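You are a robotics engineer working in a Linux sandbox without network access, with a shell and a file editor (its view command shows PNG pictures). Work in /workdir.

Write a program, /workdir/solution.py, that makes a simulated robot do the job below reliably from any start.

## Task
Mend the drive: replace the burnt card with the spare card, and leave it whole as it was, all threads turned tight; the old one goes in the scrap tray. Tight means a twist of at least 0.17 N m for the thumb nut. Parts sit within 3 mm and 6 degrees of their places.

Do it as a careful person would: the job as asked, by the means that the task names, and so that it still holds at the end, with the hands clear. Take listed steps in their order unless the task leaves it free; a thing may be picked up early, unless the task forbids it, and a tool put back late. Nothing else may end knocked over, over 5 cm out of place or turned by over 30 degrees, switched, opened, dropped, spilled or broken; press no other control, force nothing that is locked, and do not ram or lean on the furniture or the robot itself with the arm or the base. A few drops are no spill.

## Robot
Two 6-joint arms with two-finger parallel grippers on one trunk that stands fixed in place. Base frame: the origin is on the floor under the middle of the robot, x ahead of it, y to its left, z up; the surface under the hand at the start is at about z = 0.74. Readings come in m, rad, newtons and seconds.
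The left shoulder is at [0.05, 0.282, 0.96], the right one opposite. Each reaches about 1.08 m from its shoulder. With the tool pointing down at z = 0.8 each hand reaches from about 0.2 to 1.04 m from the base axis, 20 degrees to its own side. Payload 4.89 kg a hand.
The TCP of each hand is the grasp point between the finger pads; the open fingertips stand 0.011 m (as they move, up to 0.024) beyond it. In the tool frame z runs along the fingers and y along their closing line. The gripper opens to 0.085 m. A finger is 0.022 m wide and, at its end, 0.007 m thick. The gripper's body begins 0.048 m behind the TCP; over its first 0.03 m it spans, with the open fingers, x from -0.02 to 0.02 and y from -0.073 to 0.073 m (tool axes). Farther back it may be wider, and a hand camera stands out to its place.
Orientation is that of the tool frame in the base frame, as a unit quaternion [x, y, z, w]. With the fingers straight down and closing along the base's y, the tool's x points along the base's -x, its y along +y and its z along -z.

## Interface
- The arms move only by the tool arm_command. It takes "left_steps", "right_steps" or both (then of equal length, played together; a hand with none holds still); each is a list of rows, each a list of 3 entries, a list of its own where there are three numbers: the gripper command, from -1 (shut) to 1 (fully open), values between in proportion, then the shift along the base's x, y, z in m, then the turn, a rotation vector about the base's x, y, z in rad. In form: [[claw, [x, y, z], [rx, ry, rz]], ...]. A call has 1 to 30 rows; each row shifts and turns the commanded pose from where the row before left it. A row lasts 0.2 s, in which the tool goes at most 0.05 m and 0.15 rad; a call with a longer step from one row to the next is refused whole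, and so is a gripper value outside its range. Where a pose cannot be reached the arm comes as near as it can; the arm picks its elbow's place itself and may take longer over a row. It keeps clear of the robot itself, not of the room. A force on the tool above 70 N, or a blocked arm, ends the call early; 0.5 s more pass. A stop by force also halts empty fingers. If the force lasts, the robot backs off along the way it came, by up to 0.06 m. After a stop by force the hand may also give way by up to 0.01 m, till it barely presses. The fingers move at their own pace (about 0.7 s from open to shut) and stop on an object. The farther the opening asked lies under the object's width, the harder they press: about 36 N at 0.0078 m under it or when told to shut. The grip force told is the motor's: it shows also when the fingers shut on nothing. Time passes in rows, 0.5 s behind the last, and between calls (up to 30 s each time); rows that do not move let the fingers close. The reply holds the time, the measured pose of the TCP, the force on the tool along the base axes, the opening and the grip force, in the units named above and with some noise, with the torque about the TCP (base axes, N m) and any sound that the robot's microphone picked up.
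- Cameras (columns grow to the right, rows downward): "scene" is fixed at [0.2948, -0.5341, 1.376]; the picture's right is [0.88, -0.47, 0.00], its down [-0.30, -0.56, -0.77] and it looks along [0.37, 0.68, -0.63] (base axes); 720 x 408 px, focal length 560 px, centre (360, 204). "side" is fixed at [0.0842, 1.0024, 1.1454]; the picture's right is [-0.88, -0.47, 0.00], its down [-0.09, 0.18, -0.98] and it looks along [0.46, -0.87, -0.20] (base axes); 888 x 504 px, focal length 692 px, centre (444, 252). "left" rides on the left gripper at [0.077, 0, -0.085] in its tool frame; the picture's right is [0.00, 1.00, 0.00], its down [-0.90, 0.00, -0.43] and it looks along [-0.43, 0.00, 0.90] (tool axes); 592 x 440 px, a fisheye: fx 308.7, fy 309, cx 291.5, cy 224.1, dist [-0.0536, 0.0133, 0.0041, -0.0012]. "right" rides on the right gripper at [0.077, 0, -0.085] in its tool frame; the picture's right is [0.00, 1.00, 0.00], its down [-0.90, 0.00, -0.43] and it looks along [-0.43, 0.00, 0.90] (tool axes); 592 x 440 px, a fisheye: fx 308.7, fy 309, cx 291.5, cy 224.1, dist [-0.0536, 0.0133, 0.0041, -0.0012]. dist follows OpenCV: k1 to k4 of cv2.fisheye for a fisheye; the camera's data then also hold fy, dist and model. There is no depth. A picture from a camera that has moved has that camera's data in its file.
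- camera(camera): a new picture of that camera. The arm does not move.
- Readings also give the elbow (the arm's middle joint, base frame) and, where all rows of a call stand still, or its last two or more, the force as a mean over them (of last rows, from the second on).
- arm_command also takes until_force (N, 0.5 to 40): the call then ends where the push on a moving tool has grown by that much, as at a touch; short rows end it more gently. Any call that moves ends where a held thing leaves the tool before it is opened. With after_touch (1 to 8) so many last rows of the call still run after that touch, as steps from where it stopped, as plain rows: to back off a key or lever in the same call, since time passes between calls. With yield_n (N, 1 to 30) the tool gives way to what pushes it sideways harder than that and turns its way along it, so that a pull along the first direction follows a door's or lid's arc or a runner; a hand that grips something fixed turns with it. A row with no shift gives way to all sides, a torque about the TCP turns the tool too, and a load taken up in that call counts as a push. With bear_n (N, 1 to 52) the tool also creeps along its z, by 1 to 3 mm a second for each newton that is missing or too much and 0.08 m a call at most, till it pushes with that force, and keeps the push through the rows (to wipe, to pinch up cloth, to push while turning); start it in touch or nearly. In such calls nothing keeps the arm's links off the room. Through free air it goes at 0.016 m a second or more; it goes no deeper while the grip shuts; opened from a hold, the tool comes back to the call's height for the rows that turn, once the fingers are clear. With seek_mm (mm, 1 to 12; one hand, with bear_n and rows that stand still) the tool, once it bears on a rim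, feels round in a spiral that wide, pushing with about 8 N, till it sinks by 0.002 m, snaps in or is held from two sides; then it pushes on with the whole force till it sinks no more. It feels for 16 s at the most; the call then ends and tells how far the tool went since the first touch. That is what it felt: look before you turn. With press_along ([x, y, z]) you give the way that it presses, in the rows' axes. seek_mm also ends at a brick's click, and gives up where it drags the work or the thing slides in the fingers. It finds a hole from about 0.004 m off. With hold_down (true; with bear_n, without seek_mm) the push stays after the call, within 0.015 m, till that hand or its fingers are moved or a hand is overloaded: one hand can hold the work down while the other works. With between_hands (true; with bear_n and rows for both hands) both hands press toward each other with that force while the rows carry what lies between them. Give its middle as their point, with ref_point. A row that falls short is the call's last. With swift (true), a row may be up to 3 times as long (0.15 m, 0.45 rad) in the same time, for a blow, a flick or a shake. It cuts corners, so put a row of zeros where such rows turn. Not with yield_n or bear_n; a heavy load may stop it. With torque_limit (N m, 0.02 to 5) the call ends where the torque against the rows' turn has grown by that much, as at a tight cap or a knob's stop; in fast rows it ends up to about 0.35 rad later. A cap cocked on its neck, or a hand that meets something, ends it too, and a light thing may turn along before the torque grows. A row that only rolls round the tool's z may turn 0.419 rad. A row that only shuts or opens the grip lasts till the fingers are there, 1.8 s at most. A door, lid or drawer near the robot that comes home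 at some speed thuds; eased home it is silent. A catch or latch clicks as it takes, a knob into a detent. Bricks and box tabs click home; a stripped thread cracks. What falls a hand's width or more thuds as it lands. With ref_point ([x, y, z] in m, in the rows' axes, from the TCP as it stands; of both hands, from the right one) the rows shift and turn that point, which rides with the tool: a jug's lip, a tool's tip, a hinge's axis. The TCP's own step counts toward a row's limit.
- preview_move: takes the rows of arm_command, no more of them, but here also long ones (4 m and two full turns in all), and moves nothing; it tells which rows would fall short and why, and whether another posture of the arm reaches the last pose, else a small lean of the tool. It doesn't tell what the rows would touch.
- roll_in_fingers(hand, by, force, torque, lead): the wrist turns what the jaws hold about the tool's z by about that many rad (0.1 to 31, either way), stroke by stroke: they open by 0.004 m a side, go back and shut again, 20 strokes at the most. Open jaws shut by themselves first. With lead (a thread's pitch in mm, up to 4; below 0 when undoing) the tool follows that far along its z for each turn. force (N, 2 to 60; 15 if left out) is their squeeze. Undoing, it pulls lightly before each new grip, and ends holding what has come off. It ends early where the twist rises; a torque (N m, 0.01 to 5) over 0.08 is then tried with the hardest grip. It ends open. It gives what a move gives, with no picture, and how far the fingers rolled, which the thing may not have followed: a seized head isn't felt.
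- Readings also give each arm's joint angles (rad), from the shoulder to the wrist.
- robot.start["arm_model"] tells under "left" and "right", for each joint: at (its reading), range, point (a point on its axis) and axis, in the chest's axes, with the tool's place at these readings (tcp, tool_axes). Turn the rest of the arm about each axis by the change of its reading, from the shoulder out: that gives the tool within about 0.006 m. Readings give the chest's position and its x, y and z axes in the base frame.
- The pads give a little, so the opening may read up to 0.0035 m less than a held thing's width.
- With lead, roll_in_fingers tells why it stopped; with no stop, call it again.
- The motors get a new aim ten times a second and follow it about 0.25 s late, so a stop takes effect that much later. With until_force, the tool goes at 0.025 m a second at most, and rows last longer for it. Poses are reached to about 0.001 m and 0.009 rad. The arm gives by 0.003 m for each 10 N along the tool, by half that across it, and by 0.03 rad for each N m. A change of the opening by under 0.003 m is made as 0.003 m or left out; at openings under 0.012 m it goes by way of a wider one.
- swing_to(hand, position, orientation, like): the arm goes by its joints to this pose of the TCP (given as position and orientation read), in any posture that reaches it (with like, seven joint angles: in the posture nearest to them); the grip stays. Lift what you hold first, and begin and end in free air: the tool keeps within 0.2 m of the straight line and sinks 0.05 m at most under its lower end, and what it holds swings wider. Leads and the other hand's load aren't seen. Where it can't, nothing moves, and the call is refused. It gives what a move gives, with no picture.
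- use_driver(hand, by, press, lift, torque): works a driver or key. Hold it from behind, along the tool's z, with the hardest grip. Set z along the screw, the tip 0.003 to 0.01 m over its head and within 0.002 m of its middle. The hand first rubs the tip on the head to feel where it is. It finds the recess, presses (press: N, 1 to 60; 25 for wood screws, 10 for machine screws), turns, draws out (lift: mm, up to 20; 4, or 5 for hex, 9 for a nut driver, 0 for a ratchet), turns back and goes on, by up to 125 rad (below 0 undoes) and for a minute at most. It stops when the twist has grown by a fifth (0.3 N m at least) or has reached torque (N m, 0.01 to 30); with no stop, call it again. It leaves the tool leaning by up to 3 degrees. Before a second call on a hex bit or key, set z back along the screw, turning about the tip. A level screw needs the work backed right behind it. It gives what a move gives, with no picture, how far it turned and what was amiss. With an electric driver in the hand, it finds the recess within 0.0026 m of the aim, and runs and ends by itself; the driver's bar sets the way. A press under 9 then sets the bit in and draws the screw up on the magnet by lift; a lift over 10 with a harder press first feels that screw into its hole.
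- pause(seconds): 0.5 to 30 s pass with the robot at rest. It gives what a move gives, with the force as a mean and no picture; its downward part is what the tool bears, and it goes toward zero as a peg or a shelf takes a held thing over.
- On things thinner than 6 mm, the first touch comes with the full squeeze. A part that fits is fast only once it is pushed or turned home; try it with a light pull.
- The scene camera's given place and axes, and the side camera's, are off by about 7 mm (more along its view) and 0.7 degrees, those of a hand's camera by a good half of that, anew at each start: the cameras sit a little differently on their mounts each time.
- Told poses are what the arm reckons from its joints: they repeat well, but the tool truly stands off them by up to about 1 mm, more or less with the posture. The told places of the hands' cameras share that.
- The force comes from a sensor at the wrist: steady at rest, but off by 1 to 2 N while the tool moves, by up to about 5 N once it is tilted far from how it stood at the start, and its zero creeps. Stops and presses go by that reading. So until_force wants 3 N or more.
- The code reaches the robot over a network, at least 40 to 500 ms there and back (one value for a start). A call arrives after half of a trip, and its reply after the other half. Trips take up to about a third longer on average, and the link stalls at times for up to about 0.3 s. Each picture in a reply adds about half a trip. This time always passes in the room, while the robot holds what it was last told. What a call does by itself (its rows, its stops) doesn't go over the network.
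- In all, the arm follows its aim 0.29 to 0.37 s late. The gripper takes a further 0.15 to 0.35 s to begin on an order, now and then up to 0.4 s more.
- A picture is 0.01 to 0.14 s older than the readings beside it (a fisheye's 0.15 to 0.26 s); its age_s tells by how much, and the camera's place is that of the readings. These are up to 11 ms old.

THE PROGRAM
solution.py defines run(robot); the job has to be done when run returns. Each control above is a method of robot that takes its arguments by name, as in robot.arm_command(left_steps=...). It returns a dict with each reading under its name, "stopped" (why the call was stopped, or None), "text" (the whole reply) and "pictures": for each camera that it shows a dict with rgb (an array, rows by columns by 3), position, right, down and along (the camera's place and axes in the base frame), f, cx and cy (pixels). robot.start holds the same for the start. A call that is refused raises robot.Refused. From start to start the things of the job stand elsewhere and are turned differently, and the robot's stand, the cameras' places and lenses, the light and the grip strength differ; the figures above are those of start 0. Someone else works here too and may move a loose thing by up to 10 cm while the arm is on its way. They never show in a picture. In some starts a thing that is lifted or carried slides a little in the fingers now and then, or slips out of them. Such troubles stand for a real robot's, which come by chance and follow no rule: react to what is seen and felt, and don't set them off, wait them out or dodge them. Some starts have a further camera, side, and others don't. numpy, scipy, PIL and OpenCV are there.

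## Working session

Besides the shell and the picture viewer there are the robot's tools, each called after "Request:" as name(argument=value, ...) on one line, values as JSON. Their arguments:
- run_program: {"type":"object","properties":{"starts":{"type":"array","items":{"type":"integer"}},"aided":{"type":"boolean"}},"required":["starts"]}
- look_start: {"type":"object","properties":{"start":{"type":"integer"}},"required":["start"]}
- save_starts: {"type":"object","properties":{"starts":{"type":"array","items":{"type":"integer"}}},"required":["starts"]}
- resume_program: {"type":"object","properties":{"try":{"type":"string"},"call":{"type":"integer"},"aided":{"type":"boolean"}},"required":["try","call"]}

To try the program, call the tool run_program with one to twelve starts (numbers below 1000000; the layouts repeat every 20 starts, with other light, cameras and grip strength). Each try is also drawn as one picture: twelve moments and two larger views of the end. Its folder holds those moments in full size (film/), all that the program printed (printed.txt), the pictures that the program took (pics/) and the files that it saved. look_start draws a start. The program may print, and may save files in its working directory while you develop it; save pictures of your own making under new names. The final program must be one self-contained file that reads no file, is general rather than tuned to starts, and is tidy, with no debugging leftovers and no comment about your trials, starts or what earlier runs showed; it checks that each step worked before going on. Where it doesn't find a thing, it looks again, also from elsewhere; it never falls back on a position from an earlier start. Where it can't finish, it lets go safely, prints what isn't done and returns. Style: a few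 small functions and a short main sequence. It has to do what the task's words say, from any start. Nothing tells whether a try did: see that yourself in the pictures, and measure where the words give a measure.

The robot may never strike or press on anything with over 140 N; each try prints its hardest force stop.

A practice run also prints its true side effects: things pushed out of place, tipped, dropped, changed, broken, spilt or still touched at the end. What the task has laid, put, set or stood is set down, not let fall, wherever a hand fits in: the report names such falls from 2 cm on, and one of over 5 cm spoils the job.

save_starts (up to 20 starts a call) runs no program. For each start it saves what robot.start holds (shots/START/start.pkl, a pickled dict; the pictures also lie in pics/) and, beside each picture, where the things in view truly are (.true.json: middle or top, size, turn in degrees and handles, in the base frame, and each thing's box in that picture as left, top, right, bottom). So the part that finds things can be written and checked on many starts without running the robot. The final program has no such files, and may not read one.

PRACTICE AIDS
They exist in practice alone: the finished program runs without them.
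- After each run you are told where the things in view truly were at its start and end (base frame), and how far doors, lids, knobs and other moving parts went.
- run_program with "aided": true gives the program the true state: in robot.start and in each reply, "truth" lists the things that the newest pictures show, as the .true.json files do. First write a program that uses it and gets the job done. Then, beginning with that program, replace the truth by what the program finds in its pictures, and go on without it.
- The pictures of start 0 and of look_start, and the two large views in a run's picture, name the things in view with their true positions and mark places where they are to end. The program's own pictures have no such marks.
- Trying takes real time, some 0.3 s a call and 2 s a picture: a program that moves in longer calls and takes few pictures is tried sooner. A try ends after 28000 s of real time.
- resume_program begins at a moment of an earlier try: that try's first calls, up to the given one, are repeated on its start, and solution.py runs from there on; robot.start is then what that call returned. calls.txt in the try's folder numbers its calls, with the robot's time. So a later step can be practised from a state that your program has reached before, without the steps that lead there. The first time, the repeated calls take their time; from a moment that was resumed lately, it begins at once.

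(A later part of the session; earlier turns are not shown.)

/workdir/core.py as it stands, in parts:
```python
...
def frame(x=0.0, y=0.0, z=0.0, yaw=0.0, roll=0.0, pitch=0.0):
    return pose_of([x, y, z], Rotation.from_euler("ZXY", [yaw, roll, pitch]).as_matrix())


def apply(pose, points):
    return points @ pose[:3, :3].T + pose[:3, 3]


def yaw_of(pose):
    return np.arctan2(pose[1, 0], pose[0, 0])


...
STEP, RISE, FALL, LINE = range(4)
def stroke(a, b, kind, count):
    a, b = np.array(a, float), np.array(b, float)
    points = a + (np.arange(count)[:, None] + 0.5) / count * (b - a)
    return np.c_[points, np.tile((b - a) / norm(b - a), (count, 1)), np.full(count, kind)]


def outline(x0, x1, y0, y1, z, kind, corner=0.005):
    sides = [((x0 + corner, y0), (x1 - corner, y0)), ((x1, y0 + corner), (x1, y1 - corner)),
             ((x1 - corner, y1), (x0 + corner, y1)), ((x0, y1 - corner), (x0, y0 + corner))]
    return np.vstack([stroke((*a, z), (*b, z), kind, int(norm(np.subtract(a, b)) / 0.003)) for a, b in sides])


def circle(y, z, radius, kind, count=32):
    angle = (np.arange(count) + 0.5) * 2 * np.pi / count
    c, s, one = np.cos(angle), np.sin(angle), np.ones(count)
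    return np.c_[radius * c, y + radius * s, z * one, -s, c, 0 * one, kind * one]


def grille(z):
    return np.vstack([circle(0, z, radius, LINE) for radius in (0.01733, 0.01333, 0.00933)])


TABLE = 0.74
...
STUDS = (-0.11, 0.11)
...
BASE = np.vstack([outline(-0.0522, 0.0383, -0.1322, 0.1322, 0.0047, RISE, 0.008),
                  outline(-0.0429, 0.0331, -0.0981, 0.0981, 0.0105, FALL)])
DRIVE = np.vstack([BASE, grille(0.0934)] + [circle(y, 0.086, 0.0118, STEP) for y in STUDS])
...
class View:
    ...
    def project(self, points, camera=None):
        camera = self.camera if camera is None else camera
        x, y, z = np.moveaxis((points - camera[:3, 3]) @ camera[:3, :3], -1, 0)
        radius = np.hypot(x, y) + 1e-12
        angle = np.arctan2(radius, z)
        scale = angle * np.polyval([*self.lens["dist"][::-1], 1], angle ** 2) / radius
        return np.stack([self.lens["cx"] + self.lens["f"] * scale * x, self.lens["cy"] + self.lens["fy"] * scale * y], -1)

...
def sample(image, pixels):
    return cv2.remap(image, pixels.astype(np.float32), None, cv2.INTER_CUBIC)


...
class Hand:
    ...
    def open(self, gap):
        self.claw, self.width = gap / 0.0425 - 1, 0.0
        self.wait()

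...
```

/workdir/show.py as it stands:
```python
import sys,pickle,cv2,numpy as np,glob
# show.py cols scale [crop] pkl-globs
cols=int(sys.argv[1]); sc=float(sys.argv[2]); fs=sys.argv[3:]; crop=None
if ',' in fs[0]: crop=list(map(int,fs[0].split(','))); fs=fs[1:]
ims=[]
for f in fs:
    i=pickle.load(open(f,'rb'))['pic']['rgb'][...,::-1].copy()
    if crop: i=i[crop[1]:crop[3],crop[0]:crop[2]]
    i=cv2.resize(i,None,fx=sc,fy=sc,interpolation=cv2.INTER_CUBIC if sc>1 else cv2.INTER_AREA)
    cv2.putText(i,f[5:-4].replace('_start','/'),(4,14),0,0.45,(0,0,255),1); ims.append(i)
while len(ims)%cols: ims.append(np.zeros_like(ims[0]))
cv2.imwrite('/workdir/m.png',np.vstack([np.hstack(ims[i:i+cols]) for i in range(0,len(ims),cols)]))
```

View /workdir/m1.png

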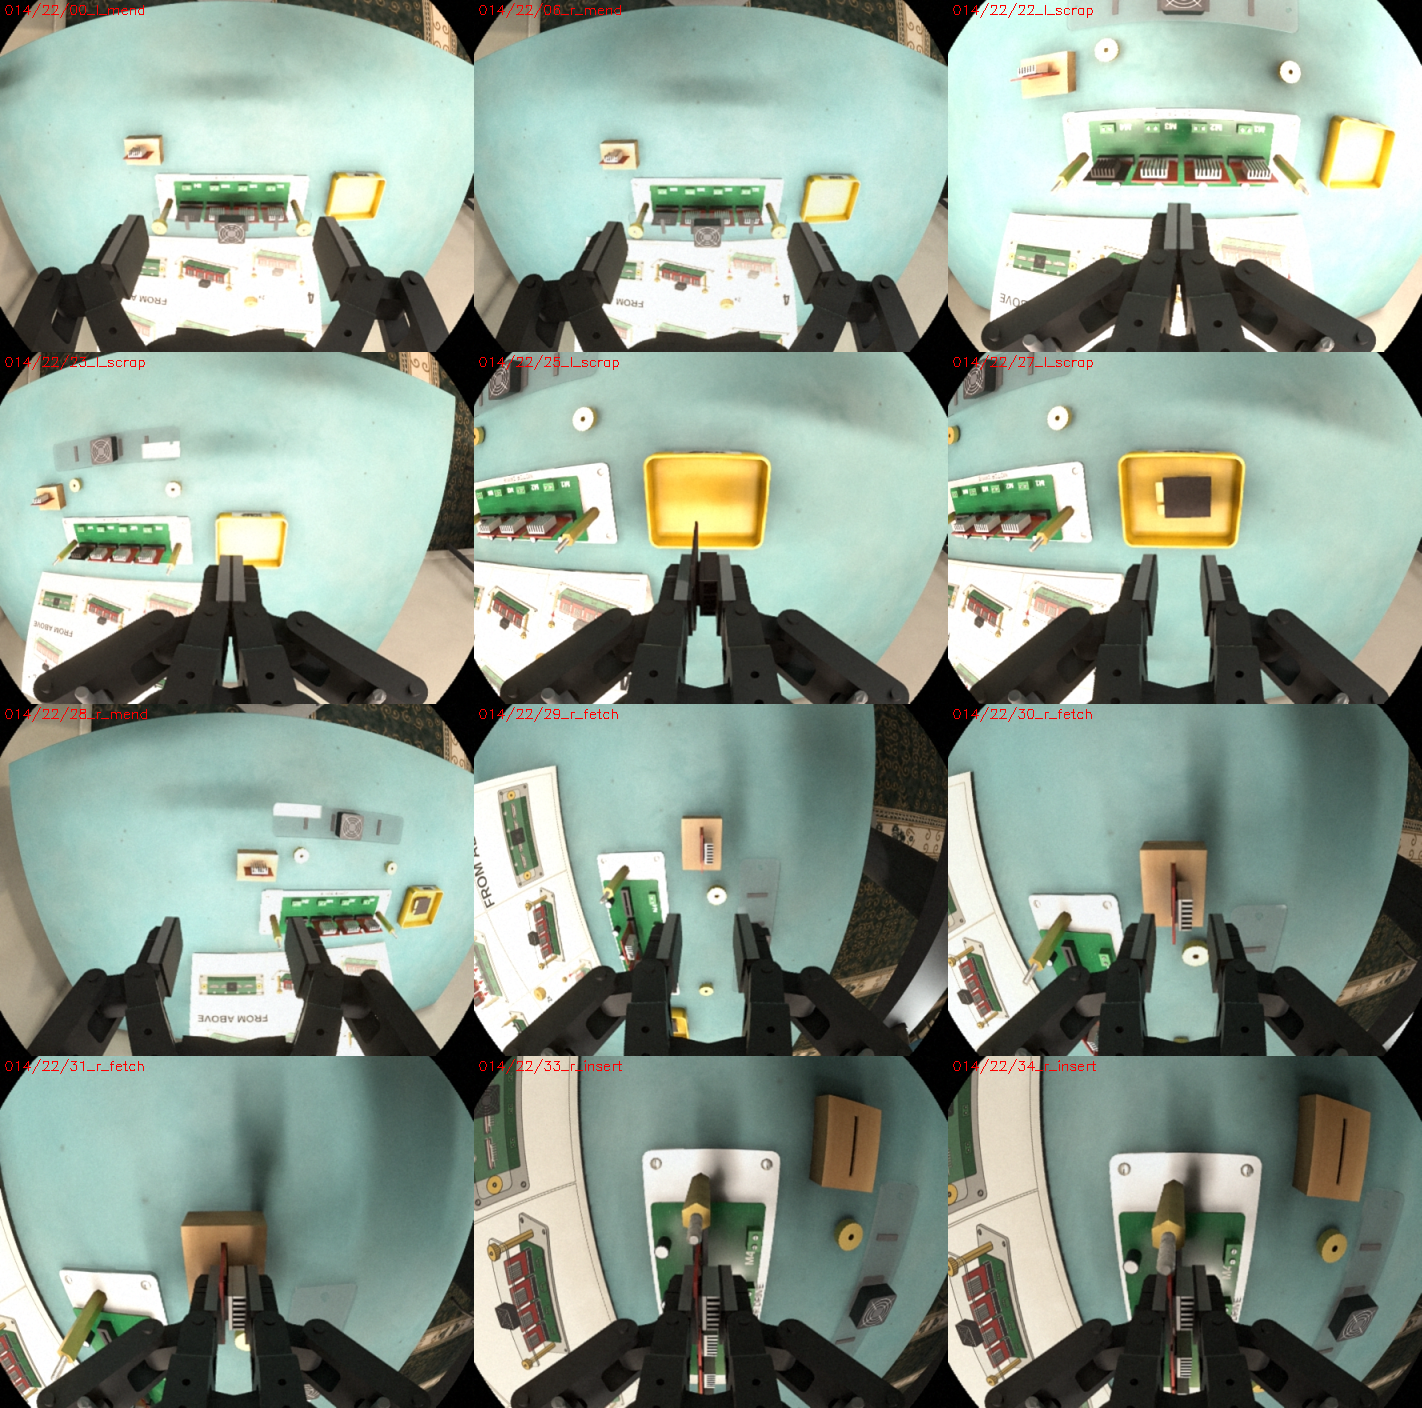

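View /workdir/m2.png

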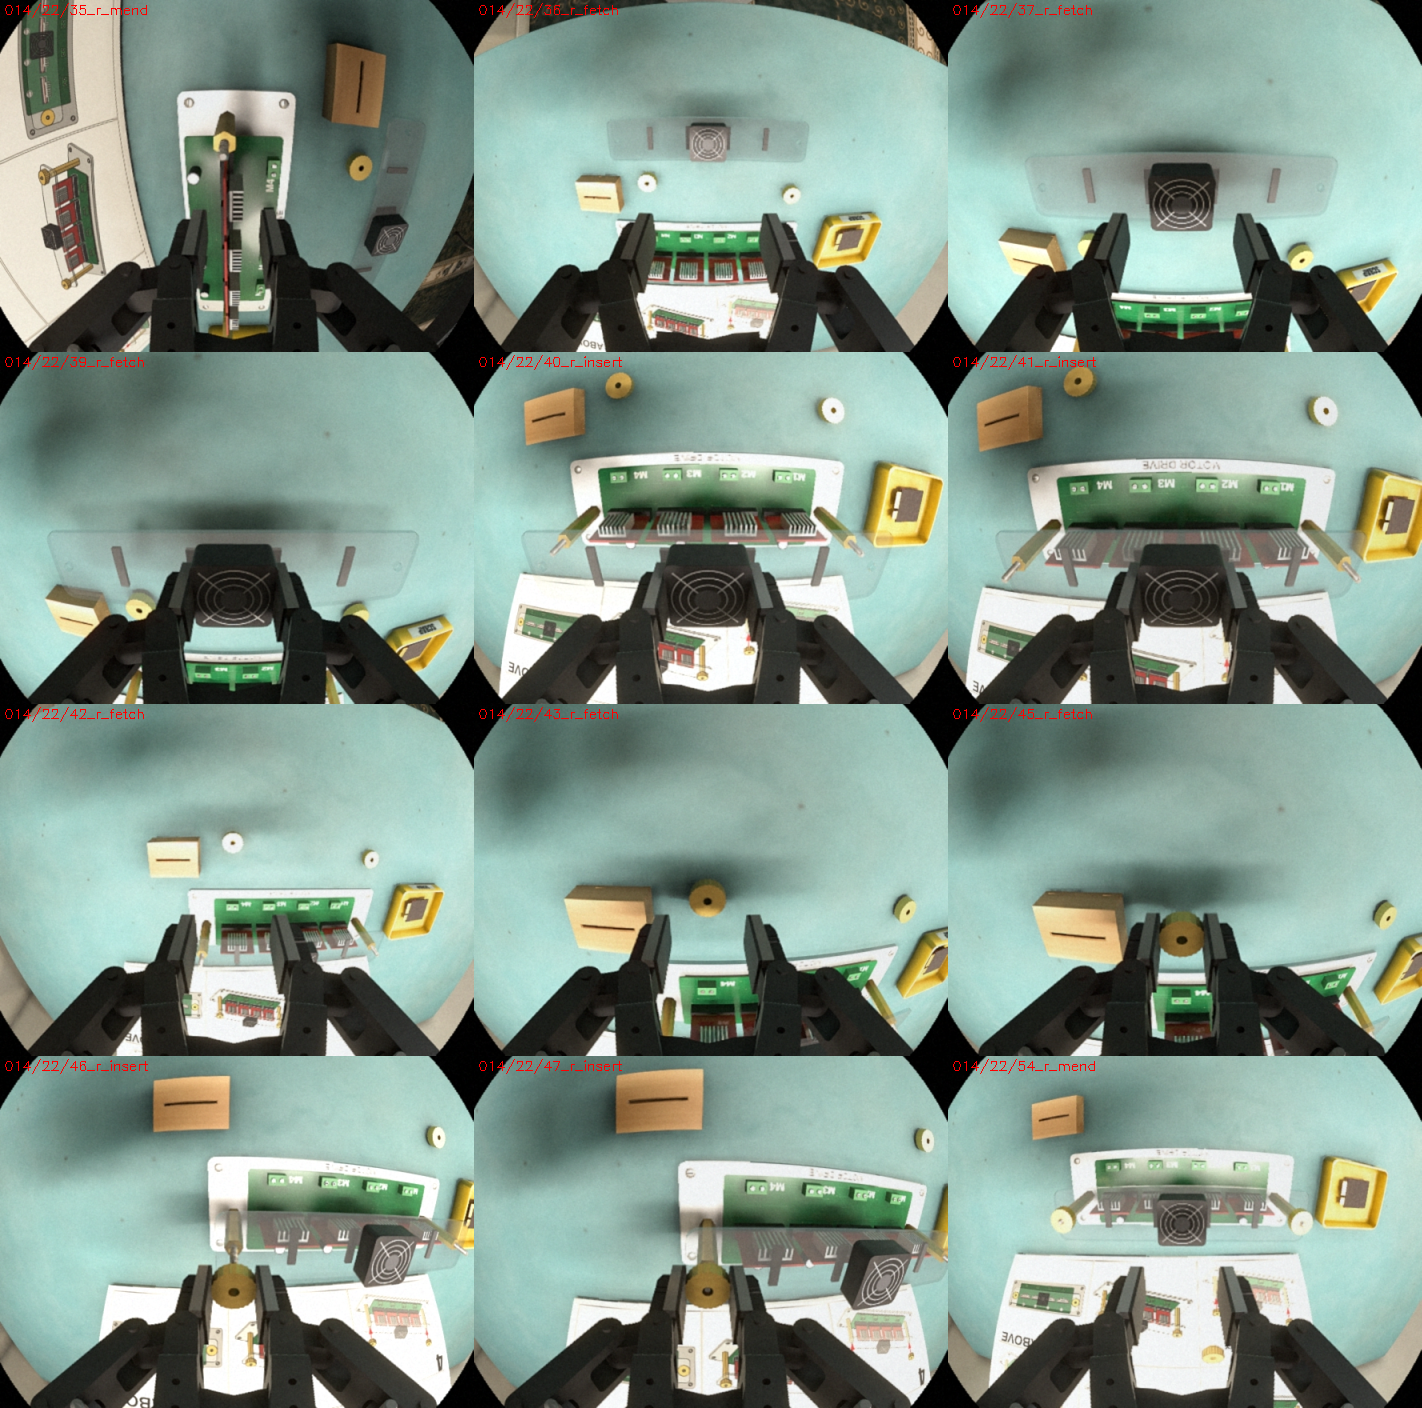

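```bash
cd /workdir && grep -h -B1 -A3 SLID runs/014_start*/log.txt | cut -c1-330; for s in 21 29 30 35; do echo == $s; grep -B4 -m1 Traceback runs/014_start$s/log.txt | cut -c1-200; done; grep -l SLID runs/014*/log.txt; python show.py 6 2.2 240,200,345,440 runs/014_start{22,23,25,26,27,36}/3[0-3]_r_fetch.pkl 2>/dev/null; ls runs/014_start{22,23,25,26,27,36,37}/3[0-5]*
```

```text
457 look 40_r_insert ('fan cover', [0.6, 0.1, -20.9], 0)
457 SLID [ 0.0006  0.0001 -0.0026] {'name': 'fan cover', 'centre': [0.61, 0.0, 0.849], 'size': [0.244, 0.052, 0.027], 'yaw': -90.0, 'tilt': 0, 'foot_top_z': [0.836, 0.863]}
458 aligned [ 0.6  0.3 23.1  0.   0.  -0.9]
463 insert fan cover -0.0 [ 0.6 -0.4  0.6] [0.12 0.03 0.  ]
464 look 41_r_insert ('fan cover', [0.4, 0.1, -20.5], 0)
--
426 look 33_r_insert ('spare card', [0.3, 0.2, -22.5], 0)
426 SLID [ 0.0002  0.0003 -0.0027] {'name': 'spare card', 'centre': [0.604, -0.118, 0.796], 'size': [0.04, 0.012, 0.052], 'yaw': -90.0, 'tilt': 0, 'foot_top_z': [0.77, 0.822]}
428 aligned [ 0.4  0.1  9.2 -2.8 -0.  -2.9]
430 insert spare card 6.9 [0.5 1.1 1.7] [-0.12  0.07  0.02]
442 SEEK 3.2 stopped in row 3 (right hand): it sank and bears again, or is held from two sides; the commanded pose is now the measured one [ -0.2  -1.3   3.2  21.2 -18.4  -5.8]
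== 21
79 look 12_r_choose_spot 
180 nut off after 38.699999999999996
183 heard thud
183 STOPPED stopped in row 6 (right hand): the held thing left the tool; the commanded pose is now the measured one
183 Traceback (most recent call last):
== 29
183 look 15_r_choose_spot 
278 nut off after 38.699999999999996
281 heard thud
281 STOPPED stopped in row 9 (right hand): the held thing left the tool; the commanded pose is now the measured one
281 Traceback (most recent call last):
== 30
404 look 37_r_fetch 
412 look 38_r_fetch ('fan cover', [0.1, 0.3, -17.8], 0)
414 look 39_r_fetch ('fan cover', [0.4, 0.0, -18.6], 0)
415 STOPPED stopped in row 5 (right hand): the held thing left the tool; the commanded pose is now the measured one
415 Traceback (most recent call last):
== 35
176 look 14_r_park 
181 look 15_r_choose_spot 
275 nut off after 38.699999999999996
276 STOPPED stopped in row 1 (right hand): the held thing left the tool; the commanded pose is now the measured one
276 Traceback (most recent call last):
runs/014_start27/log.txt
runs/014_start36/log.txt
runs/014_start22/30_r_fetch.pkl
runs/014_start22/31_r_fetch.pkl
runs/014_start22/32_r_fetch.pkl
runs/014_start22/33_r_insert.pkl
runs/014_start22/34_r_insert.pkl
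runs/014_start22/35_r_mend.pkl
runs/014_start23/30_r_fetch.pkl
runs/014_start23/31_r_fetch.pkl
runs/014_start23/32_r_fetch.pkl
runs/014_start23/33_r_insert.pkl
runs/014_start23/34_r_insert.pkl
runs/014_start23/35_r_mend.pkl
runs/014_start25/30_r_fetch.pkl
runs/014_start25/31_r_fetch.pkl
runs/014_start25/32_r_fetch.pkl
runs/014_start25/33_r_insert.pkl
runs/014_start25/34_r_insert.pkl
runs/014_start25/35_r_mend.pkl
runs/014_start26/30_r_fetch.pkl
runs/014_start26/31_r_fetch.pkl
runs/014_start26/32_r_fetch.pkl
runs/014_start26/33_r_insert.pkl
runs/014_start26/34_r_insert.pkl
runs/014_start26/35_r_mend.pkl
runs/014_start27/30_r_fetch.pkl
runs/014_start27/31_r_fetch.pkl
runs/014_start27/32_r_fetch.pkl
runs/014_start27/33_r_insert.pkl
runs/014_start27/34_r_insert.pkl
runs/014_start27/35_r_mend.pkl
runs/014_start36/30_r_fetch.pkl
runs/014_start36/31_r_fetch.pkl
runs/014_start36/32_r_fetch.pkl
runs/014_start36/33_r_insert.pkl
runs/014_start36/34_r_insert.pkl
runs/014_start36/35_r_mend.pkl
runs/014_start37/30_r_fetch.pkl
runs/014_start37/31_r_fetch.pkl
runs/014_start37/32_r_fetch.pkl
runs/014_start37/33_r_insert.pkl
runs/014_start37/34_r_insert.pkl
runs/014_start37/35_r_mend.pkl
```

```bash
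cd /workdir && python show.py 7 2.8 255,205,330,385 runs/014_start{22,23,25,26,27,36,37}/32_r_fetch.pkl runs/014_start{22,23,25,26,27,36,37}/33_r_insert.pkl; grep -h "spare card" runs/014_start{22,23,25,26,27,36,37}/log.txt | grep look | cut -c1-100
```

```text
366 look 31_r_fetch ('spare card', [0.2, 0.3, -20.5], 0)
368 look 32_r_fetch ('spare card', [0.1, 0.2, -21.0], 0)
372 look 33_r_insert ('spare card', [0.2, 0.5, -20.8], 0)
390 look 34_r_insert ('spare card', [1.1, 0.4, -21.0], 0)
370 look 31_r_fetch ('spare card', [-0.0, -0.1, -19.2], 0)
372 look 32_r_fetch ('spare card', [0.1, -0.2, -19.0], 0)
376 look 33_r_insert ('spare card', [0.6, -0.5, -19.8], 1)
394 look 34_r_insert ('spare card', [-0.0, -0.3, -19.5], 1)
371 look 31_r_fetch ('spare card', [0.1, 0.3, -19.5], 0)
373 look 32_r_fetch ('spare card', [0.0, -0.0, -20.2], 0)
376 look 33_r_insert ('spare card', [-0.9, 0.6, -19.6], 1)
389 look 34_r_insert ('spare card', [-0.2, -0.3, -20.2], 1)
405 look 31_r_fetch ('spare card', [0.1, 0.5, -20.1], 1)
407 look 32_r_fetch ('spare card', [0.1, 0.2, -20.4], 1)
411 look 33_r_insert ('spare card', [0.8, -0.4, -20.7], 0)
431 look 34_r_insert ('spare card', [0.3, 0.5, -20.3], 1)
403 look 31_r_fetch ('spare card', [-0.1, 0.8, -20.3], 0)
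405 look 32_r_fetch ('spare card', [-0.5, -0.1, -20.0], 0)
409 look 33_r_insert ('spare card', [-0.3, -0.2, -20.6], 0)
422 look 34_r_insert ('spare card', [0.1, -0.2, -20.6], 1)
420 look 31_r_fetch ('spare card', [0.5, 0.4, -20.5], 0)
422 look 32_r_fetch ('spare card', [0.3, -0.4, -20.5], 0)
426 look 33_r_insert ('spare card', [0.3, 0.2, -22.5], 0)
446 look 34_r_insert ('spare card', [1.0, -0.5, -22.9], 1)
429 look 31_r_fetch ('spare card', [-0.4, 0.2, -19.8], 0)
431 look 32_r_fetch ('spare card', [-0.3, 0.1, -19.4], 0)
435 look 33_r_insert ('spare card', [-0.3, 0.4, -19.7], 0)
452 look 34_r_insert ('spare card', [-0.1, -0.3, -20.0], 1)
```

View /workdir/m.png

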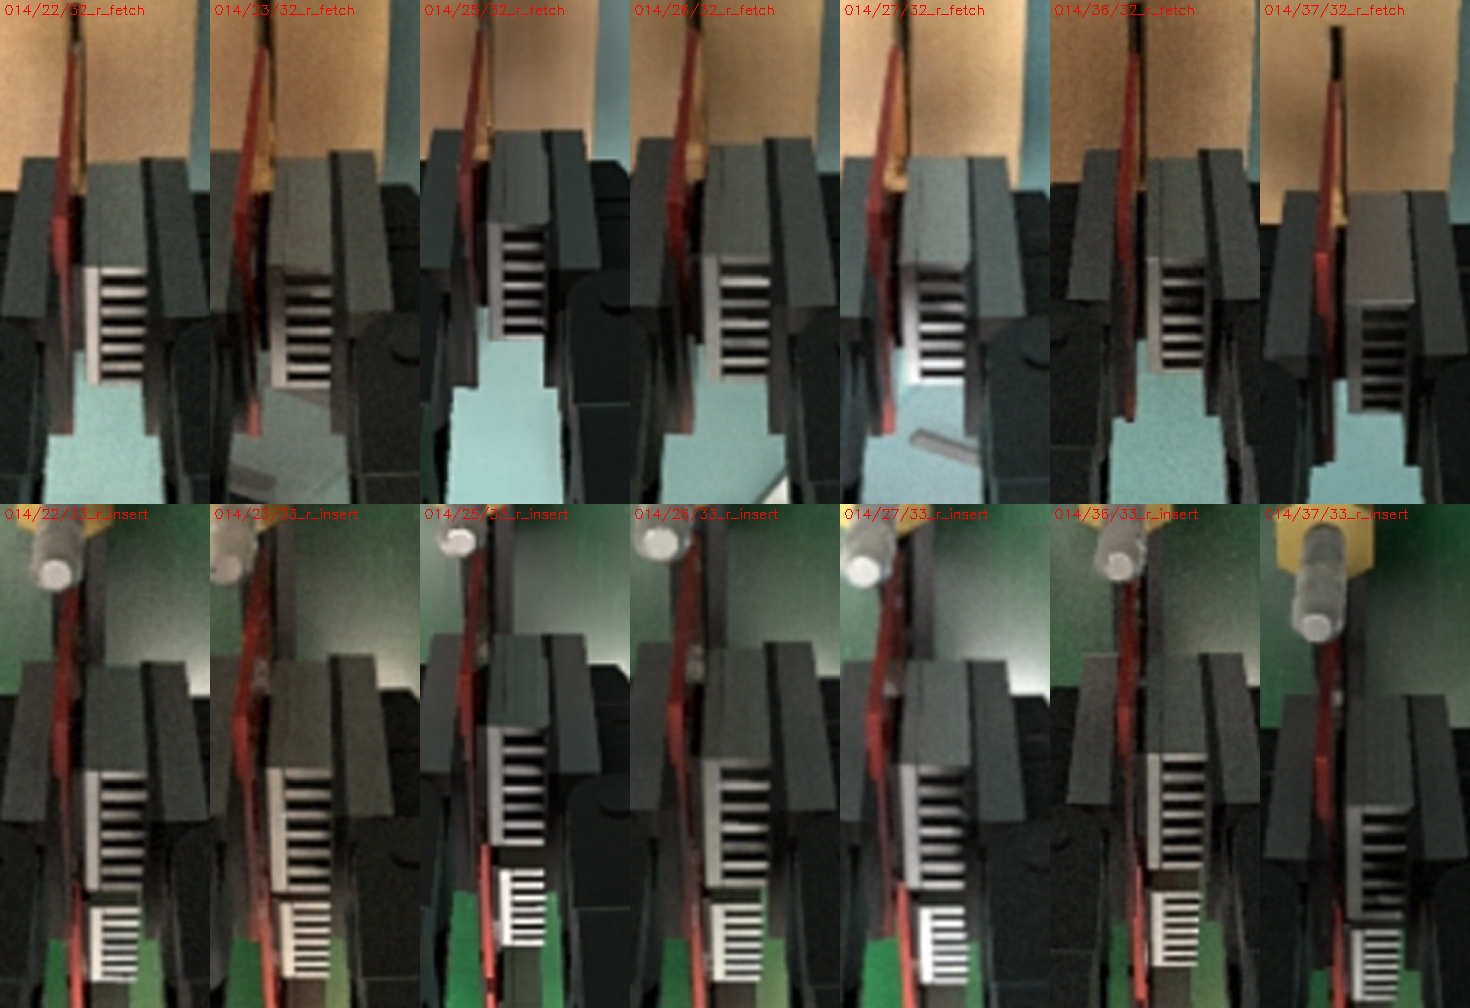

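```bash
cd /workdir && cat > vis.py <<'EOF'
from core import *
import pickle, glob, time
np.set_printoptions(suppress=True, linewidth=200, precision=2)
def load(f):
    d = pickle.load(open(f, 'rb')); v = View(d['pic'], d['pose'], d['mount']); v.truth = d['truth']; v.d = d; v.name = f[5:-4]
    v.table = TABLE if d['drive'] is None else d['drive'][2, 3]
    return v
def things(v, name): return [t for t in v.truth if t['name'] == name and 'centre' in t]

def level_grid(centre, half, cell):
    return centre + cell * np.moveaxis(np.mgrid[-half:half + 1, -half:half + 1, :1][..., 0], 0, -1)

def search(view, model, near, span, yaws, cell):
    """Where near a pose the model's edges agree best with the picture's, and how well."""
    margin = int(norm(model[:, :2], axis=1).max() / cell) + 2
    grid = level_grid(near[:3, 3], int(span / cell) + margin, cell)
    scores = np.zeros((len(yaws), *grid.shape[:2]), np.float32)
    for z in np.unique(model[:, 2]):
        pixels = view.project(grid + [0, 0, z])
        plan = cv2.GaussianBlur(np.log(sample(view.rgb, pixels).clip(0) + 25), (0, 0), 0.8)
        slope = np.gradient(plan, axis=0) + 1j * np.gradient(plan, axis=1)
        grain = (slope ** 2).sum(2) / ((abs(slope) ** 2).sum(2) + EPS ** 2)
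        for score, yaw in zip(scores, yaws):
            x, y, _, dx, dy = model[model[:, 2] == z, :5].T
            spot = np.exp(1j * yaw) * (x + 1j * y) / cell + margin * (1 + 1j)
            kernel = np.zeros((2 * margin + 1,) * 2, complex)
            np.add.at(kernel, (spot.real.round().astype(int), spot.imag.round().astype(int)), -(np.exp(1j * yaw) * (dx + 1j * dy)) ** 2)
            score += sum(cv2.filter2D(part(grain), -1, part(kernel)) for part in (np.real, np.imag))
    scores = scores[:, margin:-margin, margin:-margin] / len(model)
    k, i, j = np.unravel_index(scores.argmax(), scores.shape)
    return frame(*grid[i + margin, j + margin], yaws[k]), scores.max(), scores
EPS = 0.08
def second(scores, cell, dist):
    s = scores.max(0); i, j = np.unravel_index(s.argmax(), s.shape); I, J = np.indices(s.shape)
    return s[np.hypot(I - i, J - j) * cell > dist].max()
def draw(v, model, pose, img=None, colour=(0, 0, 255)):
    img = v.lens['rgb'][..., ::-1].copy() if img is None else img
    for p in v.project(apply(pose, model[:, :3])): cv2.circle(img, tuple(np.round(p).astype(int).tolist()), 0, colour)
    return img
def sheet(ims, cols, name='m.png'):
    ims = list(ims)
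    while len(ims) % cols: ims.append(np.zeros_like(ims[0]))
    cv2.imwrite(name, np.vstack([np.hstack(ims[i:i + cols]) for i in range(0, len(ims), cols)]))
def zoom(v, layers, centre, half, sc):
    c = np.round(v.project(np.array(centre, float))).astype(int)
    img = cv2.getRectSubPix(v.lens['rgb'][..., ::-1].copy(), (2 * half + 1, 2 * half + 1), tuple(map(float, c)))
    img = cv2.resize(img, None, fx=sc, fy=sc, interpolation=cv2.INTER_CUBIC)
    for model, pose in layers:
        for p in v.project(apply(pose, model[:, :3])):
            q = (p - c + half + 0.5) * sc - 0.5; cv2.circle(img, tuple(np.round(q).astype(int).tolist()), 1, (255, 0, 255), -1)
    cv2.putText(img, v.name.replace('_start', '/'), (2, 12), 0, 0.4, (0, 0, 255), 1)
    return img
EOF
cat > u1.py <<'EOF'
from vis import *
for f in sorted(glob.glob('runs/01[14]_start*/0[06]_?_mend.pkl')):
    v = load(f); c = things(v, 'fan cover')[0]['centre']; t = time.time()
    p, s, S = search(v, BASE, frame(0.6, 0, TABLE), 0.2, np.radians(np.arange(-30, 30.1, 1.5)), 0.002)
    print(v.name, np.round((p[:2, 3] - c[:2]) * 1000), round(np.degrees(yaw_of(p)), 1), round(s, 2), round(second(S, 0.002, 0.02), 2), round(time.time() - t, 1), c[:2])
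EOF
python u1.py
```

```text
011_start0/00_l_mend [-5.  6.] 0.0 0.53 0.48 1.4 [0.609, 0.0]
011_start0/06_r_mend [-3. -2.] 0.0 0.58 0.45 1.4 [0.609, 0.0]
011_start13/00_l_mend [-1.  2.] 1.5 0.61 0.46 1.4 [0.609, 0.05]
011_start13/06_r_mend [1. 0.] 1.5 0.56 0.43 1.4 [0.609, 0.05]
014_start21/00_l_mend [-1.  0.] 0.0 0.58 0.45 1.4 [0.609, 0.1]
014_start21/06_r_mend [-5.  0.] 0.0 0.59 0.44 1.4 [0.609, 0.1]
014_start22/00_l_mend [-5. -4.] 0.0 0.44 0.42 1.4 [0.709, 0.0]
014_start22/06_r_mend [ 9. -2.] 0.0 0.47 0.43 1.4 [0.709, 0.0]
014_start23/00_l_mend [-3.  0.] 0.0 0.68 0.49 1.4 [0.659, 0.05]
014_start23/06_r_mend [-3. -4.] 0.0 0.75 0.55 1.4 [0.659, 0.05]
014_start24/00_l_mend [-1.  6.] 0.0 0.67 0.53 1.4 [0.659, 0.0]
014_start24/06_r_mend [ 9. -2.] 0.0 0.66 0.54 1.4 [0.659, 0.0]
014_start25/00_l_mend [-3. -4.] 0.0 0.52 0.42 1.4 [0.609, -0.05]
014_start25/06_r_mend [-3.  0.] 0.0 0.46 0.39 1.4 [0.609, -0.05]
014_start26/00_l_mend [5. 8.] 0.0 0.56 0.45 1.3 [0.609, 0.0]
014_start26/06_r_mend [-7.  0.] 0.0 0.61 0.46 1.3 [0.609, 0.0]
014_start27/00_l_mend [-1.  2.] 0.0 0.49 0.39 1.3 [0.609, 0.0]
014_start27/06_r_mend [-1. -2.] 0.0 0.49 0.41 1.3 [0.609, 0.0]
014_start29/00_l_mend [1. 2.] 0.0 0.6 0.46 1.3 [0.559, -0.05]
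014_start29/06_r_mend [ 1. -4.] 0.0 0.61 0.49 1.3 [0.559, -0.05]
014_start30/00_l_mend [ 1. -2.] 0.0 0.57 0.46 1.3 [0.609, -0.05]
014_start30/06_r_mend [-3.  4.] 0.0 0.56 0.4 1.3 [0.609, -0.05]
014_start35/00_l_mend [-7.  4.] 0.0 0.55 0.42 1.3 [0.609, -0.1]
014_start35/06_r_mend [-1.  4.] 0.0 0.58 0.42 1.3 [0.609, -0.1]
014_start36/00_l_mend [-3.  2.] -1.5 0.6 0.47 1.3 [0.609, -0.05]
014_start36/06_r_mend [1. 0.] 1.5 0.6 0.46 1.3 [0.609, -0.05]
014_start37/00_l_mend [-3. 10.] 0.0 0.6 0.45 1.3 [0.609, 0.05]
014_start37/06_r_mend [5. 0.] 0.0 0.64 0.49 1.2 [0.609, 0.05]
```

```bash
cd /workdir && cat > u2.py <<'EOF'
from vis import *
TRAY = np.vstack([outline(-0.055, 0.055, -0.045, 0.045, 0.028, STEP, 0.01)])
ims = []
for f in sorted(glob.glob('runs/014_start*/25_l_scrap.pkl'))[:8]:
    v = load(f); t = things(v, 'scrap tray')[0]; print(t)
    pose = frame(*t['centre'][:2], v.table, np.radians(t['yaw']))
    ims.append(zoom(v, [(TRAY, pose)], t['centre'], 90, 2))
sheet(ims, 4)
for f in sorted(glob.glob('runs/01[14]_start*/0[0]_?_mend.pkl')):
    v = load(f); c = things(v, 'fan cover')[0]['centre']; t = time.time()
    p, s, S = search(v, DRIVE, frame(0.6, 0, TABLE), 0.2, np.radians(np.arange(-30, 30.1, 1.5)), 0.002)
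    print(v.name, np.round((p[:2, 3] - c[:2]) * 1000), round(np.degrees(yaw_of(p)), 1), round(s, 2), round(second(S, 0.002, 0.02), 2), round(time.time() - t, 1), c[:2])
EOF
python u2.py
```

```text
{'name': 'scrap tray', 'centre': [0.694, 0.23, 0.754], 'size': [0.11, 0.09, 0.028], 'yaw': -90.0, 'tilt': 0, 'foot_top_z': [0.74, 0.768]}
{'name': 'scrap tray', 'centre': [0.677, 0.248, 0.754], 'size': [0.11, 0.09, 0.028], 'yaw': 88.0, 'tilt': 0, 'foot_top_z': [0.74, 0.768]}
{'name': 'scrap tray', 'centre': [0.644, 0.23, 0.754], 'size': [0.11, 0.09, 0.028], 'yaw': -90.0, 'tilt': 0, 'foot_top_z': [0.74, 0.768]}
{'name': 'scrap tray', 'centre': [0.594, 0.18, 0.754], 'size': [0.11, 0.09, 0.028], 'yaw': -90.0, 'tilt': 0, 'foot_top_z': [0.74, 0.768]}
{'name': 'scrap tray', 'centre': [0.594, 0.23, 0.754], 'size': [0.11, 0.09, 0.028], 'yaw': -90.0, 'tilt': 0, 'foot_top_z': [0.74, 0.768]}
{'name': 'scrap tray', 'centre': [0.617, 0.203, 0.754], 'size': [0.11, 0.09, 0.028], 'yaw': 158.0, 'tilt': 0, 'foot_top_z': [0.74, 0.768]}
{'name': 'scrap tray', 'centre': [0.65, 0.138, 0.754], 'size': [0.11, 0.09, 0.028], 'yaw': -15.0, 'tilt': 0, 'foot_top_z': [0.74, 0.768]}
{'name': 'scrap tray', 'centre': [0.584, 0.148, 0.754], 'size': [0.11, 0.09, 0.028], 'yaw': -170.0, 'tilt': 0, 'foot_top_z': [0.74, 0.768]}
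011_start0/00_l_mend [-5.  6.] 0.0 0.43 0.36 2.1 [0.609, 0.0]
011_start13/00_l_mend [-1.  0.] 0.0 0.5 0.33 1.8 [0.609, 0.05]
014_start21/00_l_mend [-1.  0.] 0.0 0.45 0.31 1.8 [0.609, 0.1]
014_start22/00_l_mend [-5. -4.] 0.0 0.36 0.3 1.9 [0.709, 0.0]
014_start23/00_l_mend [-3. -2.] 0.0 0.54 0.37 2.2 [0.659, 0.05]
014_start24/00_l_mend [-3.  6.] 0.0 0.53 0.4 2.1 [0.659, 0.0]
014_start25/00_l_mend [-3. -4.] 0.0 0.4 0.29 2.2 [0.609, -0.05]
014_start26/00_l_mend [3. 8.] 0.0 0.45 0.31 2.1 [0.609, 0.0]
014_start27/00_l_mend [-1.  2.] 0.0 0.38 0.28 2.4 [0.609, 0.0]
014_start29/00_l_mend [1. 2.] 0.0 0.5 0.36 2.3 [0.559, -0.05]
014_start30/00_l_mend [1. 0.] 0.0 0.46 0.31 2.5 [0.609, -0.05]
014_start35/00_l_mend [-7.  6.] 0.0 0.46 0.3 2.5 [0.609, -0.1]
014_start36/00_l_mend [-3.  4.] -1.5 0.5 0.32 2.4 [0.609, -0.05]
014_start37/00_l_mend [-3. 10.] 0.0 0.49 0.32 2.0 [0.609, 0.05]
```

View /workdir/m.png

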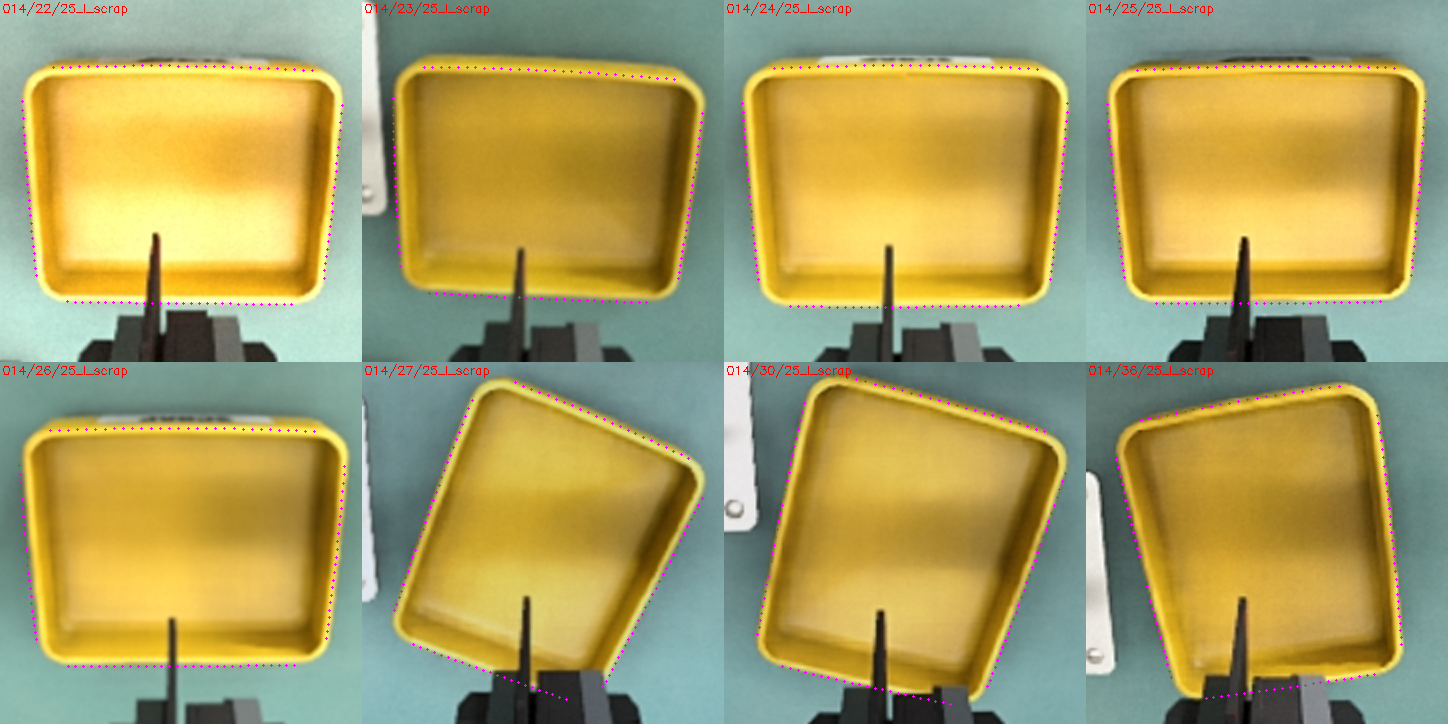

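```bash
cd /workdir && cat > u3.py <<'EOF'
from vis import *
import vis
TRAY = outline(-0.055, 0.055, -0.045, 0.045, 0.028, STEP, 0.01)
HOLDER = outline(-0.022, 0.022, -0.03, 0.03, 0.022, STEP, 0.002)
NUTM = np.vstack([circle(0, 0.013, 0.0118, STEP), circle(0, 0.013, 0.0022, STEP, 8)])
FAN = np.vstack([outline(-0.02, 0.02, -0.02, 0.02, 0.0264, STEP, 0.004), outline(-0.026, 0.026, -0.122, 0.122, 0.007, STEP, 0.008)])
def test(pat, name, model, span, yaws, cell, dist, off=(0,0)):
    out = []
    for f in sorted(glob.glob(pat)):
        v = load(f); T = things(v, name)
        if not T: continue
        t = time.time()
        p, s, S = search(v, model, frame(v.hand_pose[0, 3] - 0.05 , v.hand_pose[1, 3], v.table), span, yaws, cell)
        e = min(norm(p[:2, 3] - t['centre'][:2]) for t in T)
        sec = second(S, cell, dist)
        if len(T) == 2:
            s0 = S.max(0); I, J = np.indices(s0.shape); n = s0.shape[0] // 2
            X, Y = v.hand_pose[0, 3] - 0.05 + (I - n) * cell, v.hand_pose[1, 3] + (J - n) * cell
            d = [np.hypot(X - t['centre'][0], Y - t['centre'][1]) for t in T]
            sec = s0[np.minimum(*d) > 0.01].max(); s = [round(float(s0[k < 0.004].max()), 2) if (k < 0.004).any() else None for k in d]
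        out.append('%s %.0f %s %.2f' % (v.name[9:11], e * 1000, np.round(s, 2) if len(T) == 1 else s, sec))
    print(name, pat[-16:], round(time.time() - t, 1), '|', '; '.join(out))
for vis.EPS in (0.08, 0.04):
    test('runs/014_start*/23_l_scrap.pkl', 'scrap tray', TRAY, 0.25, np.radians(np.arange(0, 180, 3)), 0.002, 0.03)
    test('runs/014_start*/28_r_mend.pkl', 'card holder', HOLDER, 0.25, np.radians(np.arange(0, 180, 5)), 0.002, 0.02)
    test('runs/014_start*/42_r_fetch.pkl', 'thumb nut', NUTM, 0.25, [0], 0.001, 0.02)
    test('runs/014_start*/28_r_mend.pkl', 'thumb nut', NUTM, 0.25, [0], 0.001, 0.02)
    test('runs/014_start*/36_r_fetch.pkl', 'fan cover', FAN, 0.15, np.radians(np.arange(0, 180, 2)), 0.002, 0.02)
EOF
python u3.py
```

```text
scrap tray */23_l_scrap.pkl 1.2 | 22 256 0.57 0.56; 23 7 0.88 0.53; 24 2 0.85 0.49; 25 2 0.9 0.54; 26 0 0.89 0.67; 27 3 0.9 0.58; 30 4 0.91 0.61; 36 1 0.92 0.65; 37 3 0.92 0.61
card holder t*/28_r_mend.pkl 0.4 | 22 7 0.74 0.58; 23 1 0.87 0.62; 24 1 0.81 0.59; 25 1 0.82 0.60; 26 1 0.79 0.63; 27 0 0.85 0.57; 30 1 0.86 0.57; 36 2 0.78 0.60; 37 0 0.84 0.64
thumb nut */42_r_fetch.pkl 0.1 | 22 0 [0.67, 0.79] 0.34; 23 1 [0.87, 0.93] 0.36; 24 0 [0.75, 0.83] 0.38; 25 1 [0.84, 0.87] 0.42; 26 1 [0.89, 0.93] 0.39; 27 0 [0.56, 0.62] 0.35; 37 1 [0.86, 0.93] 0.36
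thumb nut t*/28_r_mend.pkl 0.1 | 22 0 [None, 0.6] 0.51; 23 1 [None, 0.91] 0.39; 24 1 [None, 0.78] 0.42; 25 1 [0.83, 0.85] 0.39; 26 0 [None, 0.91] 0.38; 27 1 [None, 0.76] 0.32; 30 0 [0.83, 0.87] 0.32; 36 1 [0.92, 0.93] 0.37; 37 1 [None, 0.92] 0.33
fan cover */36_r_fetch.pkl 1.6 | 22 221 0.4 0.40; 23 215 0.4 0.39; 24 219 0.39 0.38; 25 157 0.38 0.38; 26 214 0.4 0.38; 27 220 0.4 0.40; 30 224 0.42 0.40; 36 225 0.38 0.38; 37 141 0.5 0.48
scrap tray */23_l_scrap.pkl 1.0 | 22 2 0.69 0.62; 23 7 0.95 0.61; 24 2 0.93 0.59; 25 2 0.96 0.65; 26 0 0.96 0.72; 27 3 0.96 0.68; 30 2 0.96 0.69; 36 1 0.96 0.70; 37 3 0.97 0.67
card holder t*/28_r_mend.pkl 0.4 | 22 1 0.88 0.69; 23 1 0.94 0.66; 24 1 0.93 0.68; 25 1 0.91 0.63; 26 1 0.86 0.76; 27 0 0.93 0.75; 30 1 0.92 0.62; 36 2 0.85 0.63; 37 0 0.9 0.73
thumb nut */42_r_fetch.pkl 0.1 | 22 0 [0.83, 0.91] 0.41; 23 1 [0.94, 0.96] 0.40; 24 0 [0.89, 0.92] 0.42; 25 1 [0.93, 0.93] 0.47; 26 1 [0.95, 0.96] 0.45; 27 0 [0.72, 0.78] 0.41; 37 1 [0.93, 0.96] 0.41
thumb nut t*/28_r_mend.pkl 0.1 | 22 0 [None, 0.77] 0.58; 23 1 [None, 0.95] 0.48; 24 1 [None, 0.89] 0.49; 25 1 [0.92, 0.92] 0.43; 26 0 [None, 0.95] 0.51; 27 1 [None, 0.89] 0.40; 30 0 [0.92, 0.94] 0.39; 36 1 [0.96, 0.96] 0.44; 37 1 [None, 0.96] 0.42
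fan cover */36_r_fetch.pkl 1.5 | 22 1 0.56 0.44; 23 0 0.46 0.41; 24 1 0.53 0.42; 25 2 0.57 0.42; 26 1 0.49 0.41; 27 1 0.56 0.42; 30 1 0.53 0.43; 36 1 0.47 0.41; 37 141 0.53 0.52
```

```bash
cd /workdir && cat > u4.py <<'EOF'
from vis import *
FAN = np.vstack([outline(-0.02, 0.02, -0.02, 0.02, 0.0264, STEP, 0.004), outline(-0.026, 0.026, -0.122, 0.122, 0.0075, STEP, 0.008), grille(0.0274)]
   + [stroke((-0.01, y, 0.004), (0.01, y, 0.004), STEP, 6) for y in (-0.069, 0.069)] + [circle(y, 0.0075, 0.003, STEP, 8) for y in STUDS])
ims = []
for s in (22, 25, 37):
  for f in (f'runs/014_start{s}/36_r_fetch.pkl', f'runs/014_start{s}/37_r_fetch.pkl'):
    v = load(f); t = things(v, 'fan cover')[0]; print(t)
    pose = frame(*t['centre'][:2], v.table, np.radians(t['yaw'] + 90))
    h = 130 if '36_' in f else 215
    im = zoom(v, [(FAN, pose)] if s != 22 else [], t['centre'], h, 740 / (2 * h + 1)); ims.append(im[250:490, :738])
sheet(ims, 2)
EOF
python u4.py
```

```text
{'name': 'fan cover', 'centre': [0.538, 0.001, 0.753], 'size': [0.244, 0.052, 0.027], 'yaw': -90.0, 'tilt': 0, 'foot_top_z': [0.74, 0.767]}
{'name': 'fan cover', 'centre': [0.538, 0.001, 0.753], 'size': [0.244, 0.052, 0.027], 'yaw': -90.0, 'tilt': 0, 'foot_top_z': [0.74, 0.767]}
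{'name': 'fan cover', 'centre': [0.439, -0.05, 0.753], 'size': [0.244, 0.052, 0.027], 'yaw': -90.0, 'tilt': 0, 'foot_top_z': [0.74, 0.767]}
{'name': 'fan cover', 'centre': [0.439, -0.05, 0.753], 'size': [0.244, 0.052, 0.027], 'yaw': -90.0, 'tilt': 0, 'foot_top_z': [0.74, 0.767]}
{'name': 'fan cover', 'centre': [0.387, 0.05, 0.753], 'size': [0.244, 0.052, 0.027], 'yaw': -90.0, 'tilt': 0, 'foot_top_z': [0.74, 0.767]}
{'name': 'fan cover', 'centre': [0.387, 0.05, 0.753], 'size': [0.244, 0.052, 0.027], 'yaw': -90.0, 'tilt': 0, 'foot_top_z': [0.74, 0.767]}
```

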